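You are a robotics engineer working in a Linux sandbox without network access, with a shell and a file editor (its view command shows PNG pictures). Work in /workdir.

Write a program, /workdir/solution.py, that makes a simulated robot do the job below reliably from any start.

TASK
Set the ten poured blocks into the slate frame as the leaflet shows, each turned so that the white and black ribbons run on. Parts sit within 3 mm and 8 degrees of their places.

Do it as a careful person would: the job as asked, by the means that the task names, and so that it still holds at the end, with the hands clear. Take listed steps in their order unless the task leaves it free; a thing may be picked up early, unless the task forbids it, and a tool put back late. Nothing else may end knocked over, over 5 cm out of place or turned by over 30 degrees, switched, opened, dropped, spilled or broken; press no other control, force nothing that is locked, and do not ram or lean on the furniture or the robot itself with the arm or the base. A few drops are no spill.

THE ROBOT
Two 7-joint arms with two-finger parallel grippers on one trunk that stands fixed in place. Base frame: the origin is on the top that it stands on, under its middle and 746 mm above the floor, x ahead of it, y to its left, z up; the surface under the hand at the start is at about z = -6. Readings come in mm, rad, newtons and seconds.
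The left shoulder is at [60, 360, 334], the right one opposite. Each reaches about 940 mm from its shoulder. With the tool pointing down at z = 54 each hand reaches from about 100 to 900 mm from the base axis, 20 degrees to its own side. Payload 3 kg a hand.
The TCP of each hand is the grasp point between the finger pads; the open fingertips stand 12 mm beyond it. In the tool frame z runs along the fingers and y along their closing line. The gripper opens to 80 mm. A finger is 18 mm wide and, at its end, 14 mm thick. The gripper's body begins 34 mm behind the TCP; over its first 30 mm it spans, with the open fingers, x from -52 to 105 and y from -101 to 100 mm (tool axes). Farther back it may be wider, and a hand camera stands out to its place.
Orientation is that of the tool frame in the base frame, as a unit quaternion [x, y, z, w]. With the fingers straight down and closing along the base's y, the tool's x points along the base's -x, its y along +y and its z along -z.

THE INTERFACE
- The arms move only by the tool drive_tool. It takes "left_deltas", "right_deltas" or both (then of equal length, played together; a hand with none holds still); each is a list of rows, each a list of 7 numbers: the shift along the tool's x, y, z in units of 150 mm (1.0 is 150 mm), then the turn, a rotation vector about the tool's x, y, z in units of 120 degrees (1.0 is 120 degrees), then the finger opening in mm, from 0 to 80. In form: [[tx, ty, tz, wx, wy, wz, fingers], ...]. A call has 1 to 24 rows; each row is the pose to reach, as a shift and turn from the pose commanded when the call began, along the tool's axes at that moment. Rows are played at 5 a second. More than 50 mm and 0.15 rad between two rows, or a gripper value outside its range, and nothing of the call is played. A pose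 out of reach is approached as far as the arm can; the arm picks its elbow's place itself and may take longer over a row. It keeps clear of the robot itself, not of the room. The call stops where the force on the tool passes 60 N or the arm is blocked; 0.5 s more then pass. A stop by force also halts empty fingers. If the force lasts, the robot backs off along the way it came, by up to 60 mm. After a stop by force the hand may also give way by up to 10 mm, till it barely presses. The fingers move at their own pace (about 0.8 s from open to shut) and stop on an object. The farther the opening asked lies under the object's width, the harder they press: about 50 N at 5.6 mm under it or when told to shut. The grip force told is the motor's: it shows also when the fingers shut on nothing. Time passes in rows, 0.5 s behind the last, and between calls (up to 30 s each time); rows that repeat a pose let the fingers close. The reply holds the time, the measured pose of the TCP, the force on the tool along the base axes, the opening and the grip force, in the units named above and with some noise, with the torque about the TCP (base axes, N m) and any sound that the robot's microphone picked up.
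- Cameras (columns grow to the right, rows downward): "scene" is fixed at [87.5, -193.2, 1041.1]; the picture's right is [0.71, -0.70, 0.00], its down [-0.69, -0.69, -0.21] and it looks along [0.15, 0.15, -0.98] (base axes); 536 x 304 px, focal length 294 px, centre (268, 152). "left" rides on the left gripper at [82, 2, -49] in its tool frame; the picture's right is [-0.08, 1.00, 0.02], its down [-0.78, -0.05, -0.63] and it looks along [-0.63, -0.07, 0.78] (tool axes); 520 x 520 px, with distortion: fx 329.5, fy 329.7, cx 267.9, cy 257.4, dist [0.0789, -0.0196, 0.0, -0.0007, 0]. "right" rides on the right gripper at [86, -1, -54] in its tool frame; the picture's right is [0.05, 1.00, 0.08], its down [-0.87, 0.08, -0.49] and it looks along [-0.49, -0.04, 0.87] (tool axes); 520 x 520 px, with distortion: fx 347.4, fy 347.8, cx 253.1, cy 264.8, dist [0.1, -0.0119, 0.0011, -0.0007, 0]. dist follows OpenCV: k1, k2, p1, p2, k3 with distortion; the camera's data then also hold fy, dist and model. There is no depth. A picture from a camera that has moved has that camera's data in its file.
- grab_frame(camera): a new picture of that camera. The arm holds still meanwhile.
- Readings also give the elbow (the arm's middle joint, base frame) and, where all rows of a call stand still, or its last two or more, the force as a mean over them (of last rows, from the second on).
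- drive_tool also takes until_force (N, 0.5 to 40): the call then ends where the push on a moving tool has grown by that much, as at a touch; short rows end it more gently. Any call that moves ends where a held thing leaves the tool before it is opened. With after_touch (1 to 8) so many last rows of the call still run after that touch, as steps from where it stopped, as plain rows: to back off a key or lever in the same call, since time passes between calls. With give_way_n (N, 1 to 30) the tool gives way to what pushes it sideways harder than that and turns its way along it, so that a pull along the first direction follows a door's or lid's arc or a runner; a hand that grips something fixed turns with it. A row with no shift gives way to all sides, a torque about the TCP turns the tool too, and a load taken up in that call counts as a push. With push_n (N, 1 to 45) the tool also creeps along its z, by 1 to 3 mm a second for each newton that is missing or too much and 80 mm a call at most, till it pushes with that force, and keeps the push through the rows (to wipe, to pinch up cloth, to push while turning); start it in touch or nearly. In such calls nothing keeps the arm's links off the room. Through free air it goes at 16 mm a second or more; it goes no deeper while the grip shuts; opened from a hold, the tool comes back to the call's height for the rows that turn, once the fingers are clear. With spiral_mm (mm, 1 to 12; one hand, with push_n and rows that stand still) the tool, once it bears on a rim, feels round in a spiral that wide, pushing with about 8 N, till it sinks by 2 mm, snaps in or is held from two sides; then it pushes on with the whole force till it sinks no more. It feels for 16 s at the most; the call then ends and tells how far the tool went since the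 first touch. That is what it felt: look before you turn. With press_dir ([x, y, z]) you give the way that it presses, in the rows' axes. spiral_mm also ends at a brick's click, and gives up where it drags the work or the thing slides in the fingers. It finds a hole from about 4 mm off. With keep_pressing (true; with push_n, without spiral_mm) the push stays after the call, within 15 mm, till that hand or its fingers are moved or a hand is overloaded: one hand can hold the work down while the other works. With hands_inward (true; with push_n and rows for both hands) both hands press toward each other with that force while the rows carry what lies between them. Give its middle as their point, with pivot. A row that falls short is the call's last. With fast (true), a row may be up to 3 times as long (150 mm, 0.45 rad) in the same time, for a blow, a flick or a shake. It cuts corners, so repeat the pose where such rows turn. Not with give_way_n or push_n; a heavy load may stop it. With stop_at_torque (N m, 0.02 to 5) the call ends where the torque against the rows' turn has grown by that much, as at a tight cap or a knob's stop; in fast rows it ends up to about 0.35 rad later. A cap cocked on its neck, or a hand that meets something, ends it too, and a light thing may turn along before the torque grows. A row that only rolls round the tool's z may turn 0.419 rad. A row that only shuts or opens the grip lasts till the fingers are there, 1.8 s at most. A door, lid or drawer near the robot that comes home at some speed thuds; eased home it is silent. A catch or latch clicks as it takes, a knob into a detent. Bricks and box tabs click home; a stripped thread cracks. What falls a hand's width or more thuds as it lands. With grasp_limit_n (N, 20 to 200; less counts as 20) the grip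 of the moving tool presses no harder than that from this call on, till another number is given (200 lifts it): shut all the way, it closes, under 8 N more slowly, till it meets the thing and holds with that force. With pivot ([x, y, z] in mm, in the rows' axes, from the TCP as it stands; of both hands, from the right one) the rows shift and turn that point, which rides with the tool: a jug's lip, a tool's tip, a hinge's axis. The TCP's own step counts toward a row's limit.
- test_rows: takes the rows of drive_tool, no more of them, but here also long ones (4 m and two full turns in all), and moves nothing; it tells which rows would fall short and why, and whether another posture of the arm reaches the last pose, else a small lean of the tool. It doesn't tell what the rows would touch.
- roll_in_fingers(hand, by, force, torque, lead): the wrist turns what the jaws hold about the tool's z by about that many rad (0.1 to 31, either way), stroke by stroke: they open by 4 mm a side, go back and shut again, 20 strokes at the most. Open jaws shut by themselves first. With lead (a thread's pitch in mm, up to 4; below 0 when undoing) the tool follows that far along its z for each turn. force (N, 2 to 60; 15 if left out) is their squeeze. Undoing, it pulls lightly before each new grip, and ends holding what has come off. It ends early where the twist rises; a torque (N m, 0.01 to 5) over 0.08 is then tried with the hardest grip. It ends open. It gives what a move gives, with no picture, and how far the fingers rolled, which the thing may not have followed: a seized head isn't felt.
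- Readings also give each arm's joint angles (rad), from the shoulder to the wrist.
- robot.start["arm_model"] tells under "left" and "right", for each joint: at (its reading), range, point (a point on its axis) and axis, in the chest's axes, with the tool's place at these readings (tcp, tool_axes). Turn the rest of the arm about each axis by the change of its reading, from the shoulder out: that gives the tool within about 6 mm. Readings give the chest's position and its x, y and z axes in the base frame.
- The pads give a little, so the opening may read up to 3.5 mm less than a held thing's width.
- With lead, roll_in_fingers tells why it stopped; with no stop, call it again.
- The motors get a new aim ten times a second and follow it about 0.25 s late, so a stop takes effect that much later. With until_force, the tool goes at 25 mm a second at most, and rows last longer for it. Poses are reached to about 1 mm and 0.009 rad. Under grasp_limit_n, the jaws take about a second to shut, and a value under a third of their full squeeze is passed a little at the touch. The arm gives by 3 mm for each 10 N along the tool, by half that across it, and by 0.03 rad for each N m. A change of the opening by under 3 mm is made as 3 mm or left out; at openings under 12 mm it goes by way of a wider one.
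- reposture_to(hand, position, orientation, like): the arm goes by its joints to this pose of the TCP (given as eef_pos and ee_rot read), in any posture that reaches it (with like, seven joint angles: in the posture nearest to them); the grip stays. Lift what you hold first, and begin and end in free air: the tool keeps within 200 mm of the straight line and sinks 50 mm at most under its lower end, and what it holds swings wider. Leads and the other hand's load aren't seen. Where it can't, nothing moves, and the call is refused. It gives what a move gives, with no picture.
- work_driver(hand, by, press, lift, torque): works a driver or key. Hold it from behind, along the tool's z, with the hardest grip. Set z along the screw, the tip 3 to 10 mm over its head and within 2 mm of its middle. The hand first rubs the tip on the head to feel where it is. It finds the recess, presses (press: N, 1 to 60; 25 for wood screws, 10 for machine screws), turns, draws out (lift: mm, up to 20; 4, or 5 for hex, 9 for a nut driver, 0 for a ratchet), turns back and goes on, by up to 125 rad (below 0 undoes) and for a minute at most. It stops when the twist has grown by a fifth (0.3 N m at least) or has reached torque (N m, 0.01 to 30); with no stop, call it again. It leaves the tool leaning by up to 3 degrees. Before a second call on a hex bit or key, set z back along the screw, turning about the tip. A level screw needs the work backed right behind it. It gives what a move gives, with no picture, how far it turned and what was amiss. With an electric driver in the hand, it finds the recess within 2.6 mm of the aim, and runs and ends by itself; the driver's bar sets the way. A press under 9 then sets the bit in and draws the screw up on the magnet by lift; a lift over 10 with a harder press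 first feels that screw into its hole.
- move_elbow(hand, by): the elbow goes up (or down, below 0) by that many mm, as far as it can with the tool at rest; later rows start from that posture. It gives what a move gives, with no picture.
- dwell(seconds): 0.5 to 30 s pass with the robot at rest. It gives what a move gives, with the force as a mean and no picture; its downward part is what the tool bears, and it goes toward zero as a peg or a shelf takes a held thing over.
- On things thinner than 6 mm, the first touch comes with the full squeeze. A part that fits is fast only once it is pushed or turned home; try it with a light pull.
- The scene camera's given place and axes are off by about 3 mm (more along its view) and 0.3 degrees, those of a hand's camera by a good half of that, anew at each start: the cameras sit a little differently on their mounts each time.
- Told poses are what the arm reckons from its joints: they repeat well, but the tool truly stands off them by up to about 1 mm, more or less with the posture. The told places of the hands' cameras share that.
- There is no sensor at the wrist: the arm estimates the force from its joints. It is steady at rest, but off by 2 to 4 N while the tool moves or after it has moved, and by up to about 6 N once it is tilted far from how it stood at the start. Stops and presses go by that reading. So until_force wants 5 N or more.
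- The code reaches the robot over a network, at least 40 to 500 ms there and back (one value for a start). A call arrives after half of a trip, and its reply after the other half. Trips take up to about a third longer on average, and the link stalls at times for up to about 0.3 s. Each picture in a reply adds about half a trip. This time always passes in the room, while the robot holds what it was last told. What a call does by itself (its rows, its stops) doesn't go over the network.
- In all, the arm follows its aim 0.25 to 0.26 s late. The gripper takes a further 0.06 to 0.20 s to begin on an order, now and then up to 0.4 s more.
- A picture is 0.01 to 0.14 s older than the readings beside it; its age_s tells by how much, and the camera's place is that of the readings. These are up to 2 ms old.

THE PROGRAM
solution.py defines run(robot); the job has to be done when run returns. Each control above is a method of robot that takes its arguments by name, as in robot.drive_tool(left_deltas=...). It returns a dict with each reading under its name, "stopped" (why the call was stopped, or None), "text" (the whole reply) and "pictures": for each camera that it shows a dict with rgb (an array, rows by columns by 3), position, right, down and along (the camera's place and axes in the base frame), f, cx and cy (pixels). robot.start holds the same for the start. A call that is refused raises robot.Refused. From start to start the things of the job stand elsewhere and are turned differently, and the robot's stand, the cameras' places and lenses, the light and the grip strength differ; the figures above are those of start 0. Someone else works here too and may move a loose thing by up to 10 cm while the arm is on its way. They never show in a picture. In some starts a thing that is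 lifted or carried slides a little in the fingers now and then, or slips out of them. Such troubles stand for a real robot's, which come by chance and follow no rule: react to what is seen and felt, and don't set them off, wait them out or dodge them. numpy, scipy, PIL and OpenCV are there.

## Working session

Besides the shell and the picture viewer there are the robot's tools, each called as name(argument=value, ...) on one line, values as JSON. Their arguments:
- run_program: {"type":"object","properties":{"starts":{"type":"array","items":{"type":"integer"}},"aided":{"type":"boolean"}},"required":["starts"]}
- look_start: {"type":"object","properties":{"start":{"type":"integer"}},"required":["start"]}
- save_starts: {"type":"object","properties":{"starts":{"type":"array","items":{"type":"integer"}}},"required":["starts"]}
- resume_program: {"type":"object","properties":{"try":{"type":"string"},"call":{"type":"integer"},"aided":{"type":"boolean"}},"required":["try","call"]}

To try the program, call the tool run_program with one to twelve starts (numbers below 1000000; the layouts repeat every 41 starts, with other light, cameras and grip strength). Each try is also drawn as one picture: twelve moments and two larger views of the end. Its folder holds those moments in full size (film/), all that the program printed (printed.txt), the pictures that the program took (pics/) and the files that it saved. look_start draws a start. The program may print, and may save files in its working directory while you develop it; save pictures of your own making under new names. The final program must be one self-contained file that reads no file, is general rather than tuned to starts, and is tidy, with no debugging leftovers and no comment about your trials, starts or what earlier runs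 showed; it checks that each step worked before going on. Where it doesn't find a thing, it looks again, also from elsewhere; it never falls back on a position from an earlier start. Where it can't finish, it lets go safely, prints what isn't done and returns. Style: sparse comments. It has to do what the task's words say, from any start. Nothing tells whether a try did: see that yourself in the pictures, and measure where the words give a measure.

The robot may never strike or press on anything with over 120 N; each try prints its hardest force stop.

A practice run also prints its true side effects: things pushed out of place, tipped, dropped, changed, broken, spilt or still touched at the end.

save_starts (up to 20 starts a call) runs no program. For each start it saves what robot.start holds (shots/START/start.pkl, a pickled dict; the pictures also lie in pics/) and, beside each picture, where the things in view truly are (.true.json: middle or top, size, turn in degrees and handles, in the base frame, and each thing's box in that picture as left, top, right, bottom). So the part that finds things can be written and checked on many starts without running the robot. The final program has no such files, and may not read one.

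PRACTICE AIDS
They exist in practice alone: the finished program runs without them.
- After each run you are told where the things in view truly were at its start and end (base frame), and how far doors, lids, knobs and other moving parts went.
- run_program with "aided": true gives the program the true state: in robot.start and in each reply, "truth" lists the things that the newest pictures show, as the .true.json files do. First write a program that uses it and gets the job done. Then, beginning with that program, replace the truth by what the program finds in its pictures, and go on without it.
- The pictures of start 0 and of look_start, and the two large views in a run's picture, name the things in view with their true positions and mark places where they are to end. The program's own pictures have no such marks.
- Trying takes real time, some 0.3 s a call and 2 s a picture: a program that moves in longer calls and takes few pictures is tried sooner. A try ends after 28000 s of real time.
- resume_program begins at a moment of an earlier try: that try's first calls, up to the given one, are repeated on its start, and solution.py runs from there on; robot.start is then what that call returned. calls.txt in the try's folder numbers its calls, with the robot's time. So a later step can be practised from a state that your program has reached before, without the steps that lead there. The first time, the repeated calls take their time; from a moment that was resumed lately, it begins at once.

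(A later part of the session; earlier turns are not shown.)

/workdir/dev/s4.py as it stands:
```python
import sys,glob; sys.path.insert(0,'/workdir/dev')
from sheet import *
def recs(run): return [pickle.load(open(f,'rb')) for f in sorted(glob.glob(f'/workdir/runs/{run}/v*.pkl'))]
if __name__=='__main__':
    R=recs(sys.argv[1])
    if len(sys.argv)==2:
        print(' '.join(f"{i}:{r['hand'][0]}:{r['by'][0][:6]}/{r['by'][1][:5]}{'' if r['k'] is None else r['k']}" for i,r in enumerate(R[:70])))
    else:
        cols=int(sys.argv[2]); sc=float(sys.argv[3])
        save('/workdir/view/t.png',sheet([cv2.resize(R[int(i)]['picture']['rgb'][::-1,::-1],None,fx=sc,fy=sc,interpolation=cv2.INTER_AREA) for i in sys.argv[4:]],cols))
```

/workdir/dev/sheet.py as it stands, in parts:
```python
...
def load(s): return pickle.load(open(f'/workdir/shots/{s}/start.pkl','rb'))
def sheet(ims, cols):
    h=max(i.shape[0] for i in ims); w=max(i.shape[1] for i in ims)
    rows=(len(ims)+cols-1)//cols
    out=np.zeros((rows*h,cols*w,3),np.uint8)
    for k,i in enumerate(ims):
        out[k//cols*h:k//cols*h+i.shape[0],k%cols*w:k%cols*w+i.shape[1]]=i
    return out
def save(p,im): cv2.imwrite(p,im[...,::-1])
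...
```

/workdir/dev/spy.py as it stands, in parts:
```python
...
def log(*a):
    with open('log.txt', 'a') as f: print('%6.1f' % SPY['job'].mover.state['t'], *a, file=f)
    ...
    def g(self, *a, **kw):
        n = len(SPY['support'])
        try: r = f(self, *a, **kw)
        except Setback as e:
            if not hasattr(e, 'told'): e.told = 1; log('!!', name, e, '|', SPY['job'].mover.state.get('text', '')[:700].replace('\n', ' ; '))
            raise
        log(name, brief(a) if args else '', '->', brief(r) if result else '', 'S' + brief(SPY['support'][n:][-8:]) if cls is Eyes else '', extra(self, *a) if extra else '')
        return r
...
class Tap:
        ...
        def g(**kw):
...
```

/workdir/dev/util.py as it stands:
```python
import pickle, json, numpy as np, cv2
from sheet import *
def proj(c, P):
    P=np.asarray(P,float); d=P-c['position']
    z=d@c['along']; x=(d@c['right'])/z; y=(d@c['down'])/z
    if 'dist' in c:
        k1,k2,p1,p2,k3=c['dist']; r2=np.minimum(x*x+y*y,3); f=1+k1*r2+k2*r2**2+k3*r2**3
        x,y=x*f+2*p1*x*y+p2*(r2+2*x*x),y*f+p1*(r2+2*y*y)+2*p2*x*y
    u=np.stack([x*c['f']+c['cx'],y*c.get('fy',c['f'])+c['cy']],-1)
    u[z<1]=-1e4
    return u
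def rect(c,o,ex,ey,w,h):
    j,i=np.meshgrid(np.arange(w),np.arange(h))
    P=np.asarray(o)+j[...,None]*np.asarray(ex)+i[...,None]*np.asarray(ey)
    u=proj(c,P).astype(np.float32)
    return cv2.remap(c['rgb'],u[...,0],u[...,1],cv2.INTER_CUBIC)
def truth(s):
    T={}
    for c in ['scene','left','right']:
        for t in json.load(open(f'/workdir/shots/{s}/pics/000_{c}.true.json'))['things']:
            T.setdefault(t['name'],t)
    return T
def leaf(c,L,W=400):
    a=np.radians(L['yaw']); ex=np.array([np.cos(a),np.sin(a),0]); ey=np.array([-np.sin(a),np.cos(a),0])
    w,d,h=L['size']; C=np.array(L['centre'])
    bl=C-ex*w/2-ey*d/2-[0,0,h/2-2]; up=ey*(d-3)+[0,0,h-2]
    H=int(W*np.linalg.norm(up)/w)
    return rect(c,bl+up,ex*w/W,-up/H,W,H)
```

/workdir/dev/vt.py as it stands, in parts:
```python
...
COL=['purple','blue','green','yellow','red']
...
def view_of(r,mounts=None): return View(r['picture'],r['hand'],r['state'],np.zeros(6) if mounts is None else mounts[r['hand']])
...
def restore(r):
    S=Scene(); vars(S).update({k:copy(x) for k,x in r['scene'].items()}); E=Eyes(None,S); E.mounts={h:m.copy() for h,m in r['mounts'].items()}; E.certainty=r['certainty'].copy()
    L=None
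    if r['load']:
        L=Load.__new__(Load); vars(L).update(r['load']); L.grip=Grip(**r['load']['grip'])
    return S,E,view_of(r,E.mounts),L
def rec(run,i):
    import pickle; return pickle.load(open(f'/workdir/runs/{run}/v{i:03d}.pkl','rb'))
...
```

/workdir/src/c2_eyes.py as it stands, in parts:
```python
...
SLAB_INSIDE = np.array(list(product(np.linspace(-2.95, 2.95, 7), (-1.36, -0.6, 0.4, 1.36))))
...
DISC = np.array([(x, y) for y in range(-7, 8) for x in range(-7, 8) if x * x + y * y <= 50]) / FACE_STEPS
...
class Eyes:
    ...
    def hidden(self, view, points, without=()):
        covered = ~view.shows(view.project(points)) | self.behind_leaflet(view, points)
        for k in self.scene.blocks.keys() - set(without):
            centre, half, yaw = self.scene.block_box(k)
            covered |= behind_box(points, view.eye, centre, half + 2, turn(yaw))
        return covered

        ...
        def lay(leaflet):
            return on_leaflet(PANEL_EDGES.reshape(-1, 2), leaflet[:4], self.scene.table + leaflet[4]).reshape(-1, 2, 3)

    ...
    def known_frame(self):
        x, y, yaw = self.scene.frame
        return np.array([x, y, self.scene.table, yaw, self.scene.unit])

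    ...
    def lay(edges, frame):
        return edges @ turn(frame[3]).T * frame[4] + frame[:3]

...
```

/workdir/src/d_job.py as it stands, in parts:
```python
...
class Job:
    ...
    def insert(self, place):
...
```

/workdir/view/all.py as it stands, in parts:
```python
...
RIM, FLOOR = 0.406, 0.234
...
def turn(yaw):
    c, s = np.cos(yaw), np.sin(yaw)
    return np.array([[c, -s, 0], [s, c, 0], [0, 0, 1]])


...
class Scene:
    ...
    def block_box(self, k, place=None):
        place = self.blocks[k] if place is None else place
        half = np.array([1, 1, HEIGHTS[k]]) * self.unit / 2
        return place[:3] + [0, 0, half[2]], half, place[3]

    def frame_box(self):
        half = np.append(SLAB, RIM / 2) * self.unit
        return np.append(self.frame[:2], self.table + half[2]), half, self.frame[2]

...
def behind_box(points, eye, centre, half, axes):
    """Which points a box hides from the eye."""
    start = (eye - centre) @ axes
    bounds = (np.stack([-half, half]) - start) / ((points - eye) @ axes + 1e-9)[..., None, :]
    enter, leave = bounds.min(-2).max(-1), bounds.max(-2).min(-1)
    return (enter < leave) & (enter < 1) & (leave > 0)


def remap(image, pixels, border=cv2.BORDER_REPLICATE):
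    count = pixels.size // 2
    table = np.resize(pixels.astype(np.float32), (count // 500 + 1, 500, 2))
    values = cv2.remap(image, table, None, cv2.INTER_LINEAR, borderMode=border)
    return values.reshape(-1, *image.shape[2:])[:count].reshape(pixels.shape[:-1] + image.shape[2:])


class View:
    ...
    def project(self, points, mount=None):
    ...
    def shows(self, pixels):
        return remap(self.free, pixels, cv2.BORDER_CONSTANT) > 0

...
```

```bash
cd /workdir/dev; cat show.py vt.py; python - <<'E'
import pickle,glob
for run,name in (('020_start34','low yellow block'),('020_start10','tall green block')):
    last=None
    for f in sorted(glob.glob(f'/workdir/runs/{run}/v*.pkl'))[:60]:
        r=pickle.load(open(f,'rb')); t=r['truth'].get(name)
        if t and (t['centre'],t['tilt'])!=last: print(run,f[-8:],r['by'],{k:v for k,v in t.items() if k!='name'}); last=(t['centre'],t['tilt'])
E
```

```text
from vt import *
run=sys.argv[1]; cols=int(sys.argv[2]); sc=float(sys.argv[3])
ims=[]
for i in sys.argv[4:]:
    rn,i=(i.split(':') if ':' in i else (run,i))
    im=rec(rn,int(i))['picture']['rgb'][::-1,::-1]; ims.append(cv2.resize(np.clip(im*1.2,0,255).astype(np.uint8),None,fx=sc,fy=sc,interpolation=cv2.INTER_AREA))
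save('/workdir/view/t.png',sheet(ims,cols))
import sys,glob,time; sys.path.insert(0,'/workdir/dev')
from util import load, truth, sheet, save
from s4 import recs
import os
_src=''.join(open('/workdir/src/'+f).read() for f in ('a_head.py','b_motion.py','c1_core.py','c2_eyes.py') if os.path.exists('/workdir/src/'+f))
exec(compile(_src,'all','exec'))
open('/workdir/view/all.py','w').write(_src)
np.set_printoptions(suppress=True,precision=2,linewidth=170)
COL=['purple','blue','green','yellow','red']
def tname(k): return ('low ' if k in STEPS[0] else 'tall ')+COL[k//2]+' block'
def view_of(r,mounts=None): return View(r['picture'],r['hand'],r['state'],np.zeros(6) if mounts is None else mounts[r['hand']])
def draw(v,ends_list,z=1.5,g=1.2,mask=False,col=(0,255,0)):
    im=np.clip(v.rgb*g,0,255).astype(np.uint8)
    if mask: im[v.free==0]=im[v.free==0]//2+np.uint8([100,0,0])
    im=cv2.resize(im,None,fx=z,fy=z,interpolation=cv2.INTER_CUBIC)
    for ends in ends_list:
        for a,b in ends:
            a,b=a+(b-a)*.2,b+(a-b)*.2
            cv2.line(im,tuple(np.int32(((a+.5)*z-.5)*16)),tuple(np.int32(((b+.5)*z-.5)*16)),col,1,cv2.LINE_AA,4)
    return im[::-1,::-1]
def restore(r):
    S=Scene(); vars(S).update({k:copy(x) for k,x in r['scene'].items()}); E=Eyes(None,S); E.mounts={h:m.copy() for h,m in r['mounts'].items()}; E.certainty=r['certainty'].copy()
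    L=None
    if r['load']:
        L=Load.__new__(Load); vars(L).update(r['load']); L.grip=Grip(**r['load']['grip'])
    return S,E,view_of(r,E.mounts),L
def rec(run,i):
    import pickle; return pickle.load(open(f'/workdir/runs/{run}/v{i:03d}.pkl','rb'))
def box_edges(S,k,c,ax,shrink=0):
    half=np.array([.5,.5,HEIGHTS[k]/2])*S.unit-shrink; top,bot=ring(0,half[:2],half[2]),ring(0,half[:2],-half[2])
    return np.concatenate([top,bot,np.stack([bot[:,0],top[:,0]],1)])@ax.T+c
def zoom(v,edges_list,z=4,g=1.6,pad=25):
    P=v.project(np.concatenate(edges_list)).reshape(-1,2); lo=np.clip(P.min(0)-pad,0,520).astype(int); hi=np.clip(P.max(0)+pad,0,520).astype(int)
    im=np.clip(v.rgb*g,0,255).astype(np.uint8)[lo[1]:hi[1],lo[0]:hi[0]]; im=cv2.resize(im,None,fx=z,fy=z,interpolation=cv2.INTER_CUBIC)
    for e,col in zip(edges_list,((0,255,0),(0,255,255),(255,0,255))):
        for a,b in e:
            for p in v.project(np.linspace(a,b,14)): cv2.circle(im,tuple(np.int32(((p-lo+.5)*z-.5)*16)),20,col,-1,cv2.LINE_AA,4)
    return im[::-1,::-1]
020_start34 v000.pkl ['find_leaflet', 'get_bearings'] {'centre': [400.0, 61.0, 4.0], 'size': [46.0, 46.0, 18.0], 'yaw': 177.0, 'tilt': 0, 'foot_top_z': [-5.0, 13.0]}
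020_start34 v012.pkl ['overview', 'recover'] {'centre': [286.0, 205.0, 4.0], 'size': [46.0, 46.0, 18.0], 'yaw': -175.0, 'tilt': 180, 'foot_top_z': [-5.0, 13.0]}
020_start10 v000.pkl ['find_leaflet', 'get_bearings'] {'centre': [202.0, -25.0, 12.0], 'size': [50.0, 50.0, 36.0], 'yaw': -31.0, 'tilt': 0, 'foot_top_z': [-6.0, 30.0]}
020_start10 v038.pkl ['overview', 'recover'] {'centre': [199.0, -14.0, 19.0], 'size': [50.0, 50.0, 36.0], 'yaw': -82.0, 'tilt': 90, 'foot_top_z': [-6.0, 44.0]}
```

```bash
cd /workdir/dev; python - <<'E'
from util import *
ims=[]
for s in range(40):
    st=load(s); T=truth(s); best=None
    for h in ('left','right'):
        c=st['pictures'][h]
        for n,t in T.items():
            if 'tall' in n:
                u=proj(c,np.array([t['centre']],float))[0]
                if (u>55).all() and (u<465).all() and u[1]<400:
                    d=np.linalg.norm(np.array(t['centre'])-c['position'])
                    if best is None or u[1]<best[0]: best=(u[1],c,u)
    if best:
        _,c,u=best; x,y=u.astype(int); ims.append(cv2.resize(c['rgb'][y-55:y+55,x-55:x+55][::-1,::-1],None,fx=1.2,fy=1.2))
save('/workdir/view/t.png',sheet(ims,10)); print(len(ims))
E
python - <<'E'
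import sys; sys.path.insert(0,'/workdir/dev')
from vt import *
ims=[]
for run,name,rng in (('020_start34','low yellow block',range(12,24)),('020_start10','tall green block',range(38,52))):
    n=0
    for i in rng:
        r=rec(run,i); v=view_of(r); t=r['truth'][name]; u=v.project(np.array(t['centre'],float))
        if v.shows(u[None])[0] and n<5:
            n+=1; im=cv2.getRectSubPix(r['picture']['rgb'],(150,150),tuple(map(float,u))); ims.append(cv2.resize(im[::-1,::-1],None,fx=1.7,fy=1.7)); print(run,i,r['by'],int(np.linalg.norm(v.eye-t['centre'])))
save('/workdir/view/t2.png',sheet(ims,5))
E
```

```text
24
020_start34 12 ['overview', 'recover'] 604
020_start34 14 ['look_at', 'look_down'] 265
020_start34 15 ['look_at', 'look_down'] 272
020_start34 17 ['look_at', 'look_down'] 469
020_start34 18 ['look_at', 'look_down'] 471
020_start10 38 ['overview', 'recover'] 662
020_start10 39 ['overview', 'recover'] 725
020_start10 40 ['look_at', 'look_down'] 245
020_start10 41 ['look_at', 'look_down'] 263
020_start10 42 ['look_at', 'look_down'] 422
```

View /workdir/view/t.png

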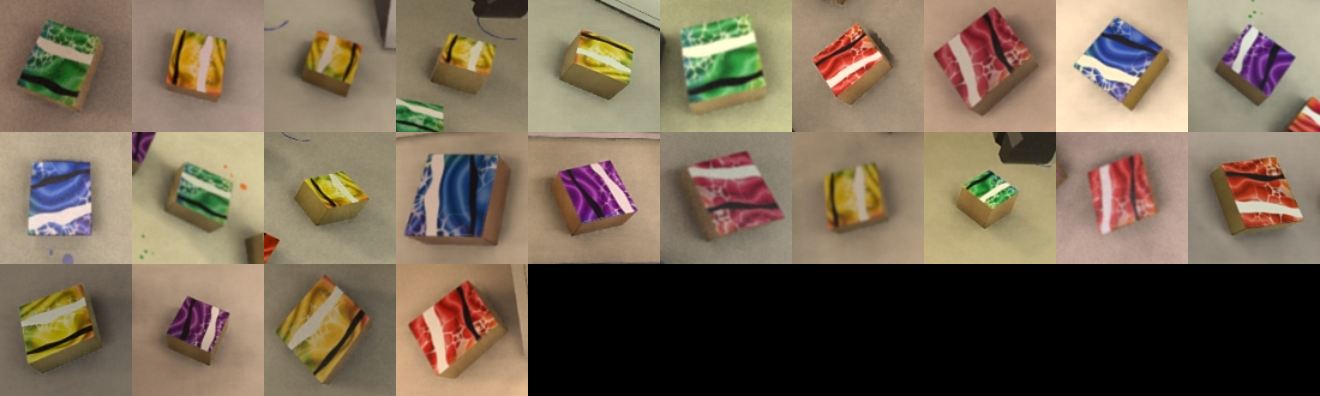

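View /workdir/view/t2.png

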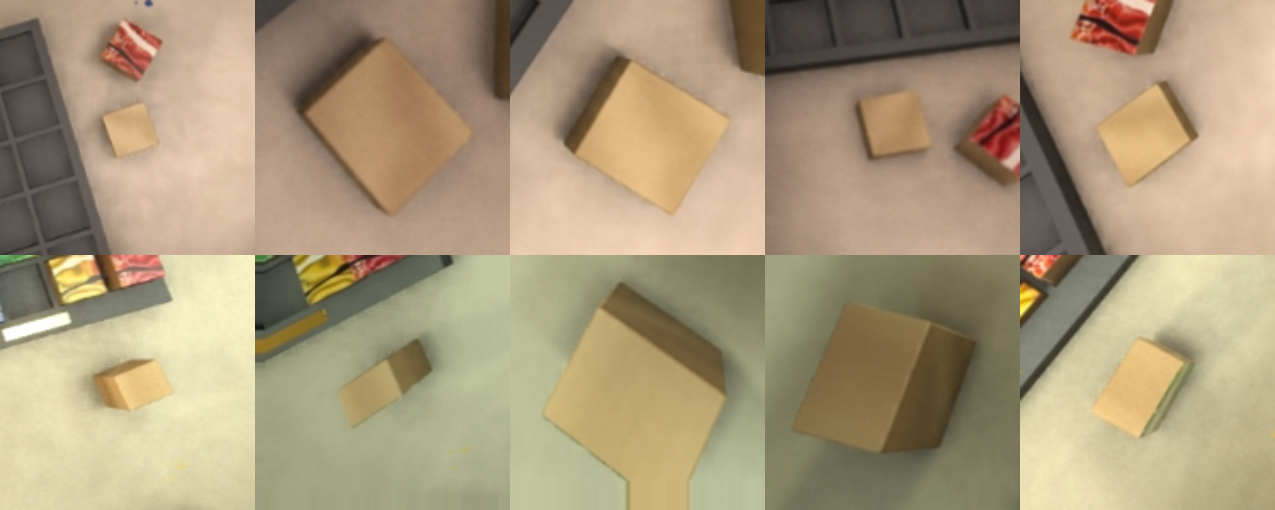

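```bash
cd /workdir/dev; cat > t21.py <<'E'
from vt import *
import pickle
def chroma(v): 
    l=np.log(cv2.GaussianBlur(v.rgb,None,1.0)+4); return np.stack([l[...,0]-l[...,2],l[...,1]-(l[...,0]+l[...,2])/2,l.mean(-1)],-1)
grid=np.array([[x,y,0] for x in range(140,560,15) for y in range(-350,450,15)],float)
for run in sorted(glob.glob('/workdir/runs/01[45]*')+glob.glob('/workdir/runs/020*')):
    run=run.split('/')[-1]; out={'side':[],'table':[],'slate':[],'top':[],**{c:[] for c in COL}}
    for i in range(13,44,2):
        try: r=rec(run,i)
        except: break
        S,E,v,L=restore(r)
        if S.frame is None or L: continue
        c=chroma(v); g=grid+[0,0,S.table]; fc,fh,fy=S.frame_box()
        ok=~E.hidden(v,g)&~behind_box(g,v.eye,fc,fh+2,turn(fy))
        if ok.sum()<20: continue
        tb=remap(c,v.project(g[ok])); bg=np.median(tb,0); out['table']+=list(tb-bg)
        for k,p in S.blocks.items():
            cc,h,y=S.block_box(k); A=turn(y)
            for n in (A[:,0],-A[:,0],A[:,1],-A[:,1]):
                q=cc+n*h[0]+[0,0,h[2]*.4]; d=v.eye-q
                if d@n>.3*np.linalg.norm(d) and np.linalg.norm(d)<400 and not E.hidden(v,q[None],[k])[0] and k not in S.seated: out['side'].append(remap(c,v.project(q[None]))[0]-bg)
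            q=cc+[0,0,h[2]]+np.c_[DISC[::9]*S.unit,np.zeros(len(DISC[::9]))]
            if not E.hidden(v,q,[k]).any(): out[COL[k//2]].append(np.median(remap(c,v.project(q)),0)-bg)
        q=E.lay(np.c_[SLAB_INSIDE,np.full(len(SLAB_INSIDE),RIM)],E.known_frame()); q=q[~E.hidden(v,q)]
        if len(q): out['slate']+=list(remap(c,v.project(q))-bg)
        for n,t in r['truth'].items():
            if t.get('tilt',0)>80:
                q=np.array([[*t['centre'][:2],t['foot_top_z'][1]]])
                if v.shows(v.project(q))[0]: out['top'].append(remap(c,v.project(q))[0]-bg)
    f=lambda n:' '.join('%.2f..%.2f'%tuple(x) for x in np.percentile(out[n],[4,96],axis=0).T) if out[n] else ''
    print(run[4:],'side',f('side'),'| table',f('table')[:24],'| slate',f('slate')[:24],'|',f('top'))
print({c:np.median(out[c],0) for c in COL})
E
python t21.py
```

```text
start0 side 0.22..0.64 -0.00..0.10 -1.00..-0.34 | table -0.05..0.08 -0.02..0.02  | slate -0.25..-0.08 -0.01..0.02 | 
start1 side 0.50..0.61 0.06..0.10 -1.15..-0.58 | table -0.05..0.07 -0.01..0.01  | slate -0.33..0.02 -0.07..0.01  | 
start10 side 0.38..0.57 -0.02..0.06 -1.36..-0.35 | table -0.06..0.09 -0.01..0.01  | slate -0.25..-0.01 -0.04..0.01 | 
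start15 side 0.36..0.63 -0.01..0.06 -1.79..-0.48 | table -0.05..0.05 -0.01..0.01  | slate -0.28..0.80 -0.03..0.22  | 
start24 side 0.29..0.49 -0.00..0.04 -1.07..-0.41 | table -0.06..0.10 -0.02..0.02  | slate -0.30..-0.13 -0.00..0.04 | 
start33 side 0.34..0.63 0.15..0.19 -0.83..-0.10 | table -0.08..0.09 -0.02..0.01  | slate -0.31..0.55 -0.03..0.19  | 
start4 side 0.49..0.74 0.06..0.14 -1.61..-0.54 | table -0.04..0.08 -0.01..0.02  | slate -0.22..0.03 -0.08..-0.02 | 
start7 side 0.20..0.38 -0.04..-0.01 -1.10..-0.39 | table -0.10..0.06 -0.07..0.01  | slate -0.29..0.26 -0.10..0.09  | 
start10 side 0.34..0.70 0.01..0.05 -1.10..-0.46 | table -0.05..0.08 -0.01..0.01  | slate -0.24..0.25 -0.04..0.07  | 0.30..0.39 0.01..0.02 -0.33..-0.09
start24 side 0.24..0.51 -0.02..0.05 -1.19..-0.40 | table -0.05..0.13 -0.02..0.02  | slate -0.30..0.19 -0.01..0.15  | 
start26 side 0.39..0.54 -0.03..0.04 -1.60..-0.73 | table -0.06..0.10 -0.01..0.02  | slate -0.28..0.19 -0.08..0.03  | 
start32 side 0.27..0.65 -0.11..-0.00 -1.21..-0.44 | table -0.15..0.15 -0.04..0.04  | slate -0.42..-0.17 -0.17..-0.1 | 
start34 side 0.44..0.48 0.10..0.11 -0.84..-0.77 | table -0.03..0.04 -0.01..0.01  | slate -0.20..-0.04 -0.02..0.09 | 0.21..0.31 0.05..0.09 -0.12..0.04
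start8 side 0.36..0.55 0.07..0.11 -1.25..-0.41 | table -0.04..0.09 -0.01..0.01  | slate -0.20..0.07 -0.04..0.01  | 
{'purple': array([-0.16, -0.34, -0.34], dtype=float32), 'blue': array([-0.76, -0.12, -0.91], dtype=float32), 'green': array([-0.2 ,  0.31, -0.57], dtype=float32), 'yellow': array([ 1.14,  0.43, -0.91], dtype=float32), 'red': array([ 0.59, -0.28, -0.58], dtype=float32)}
```

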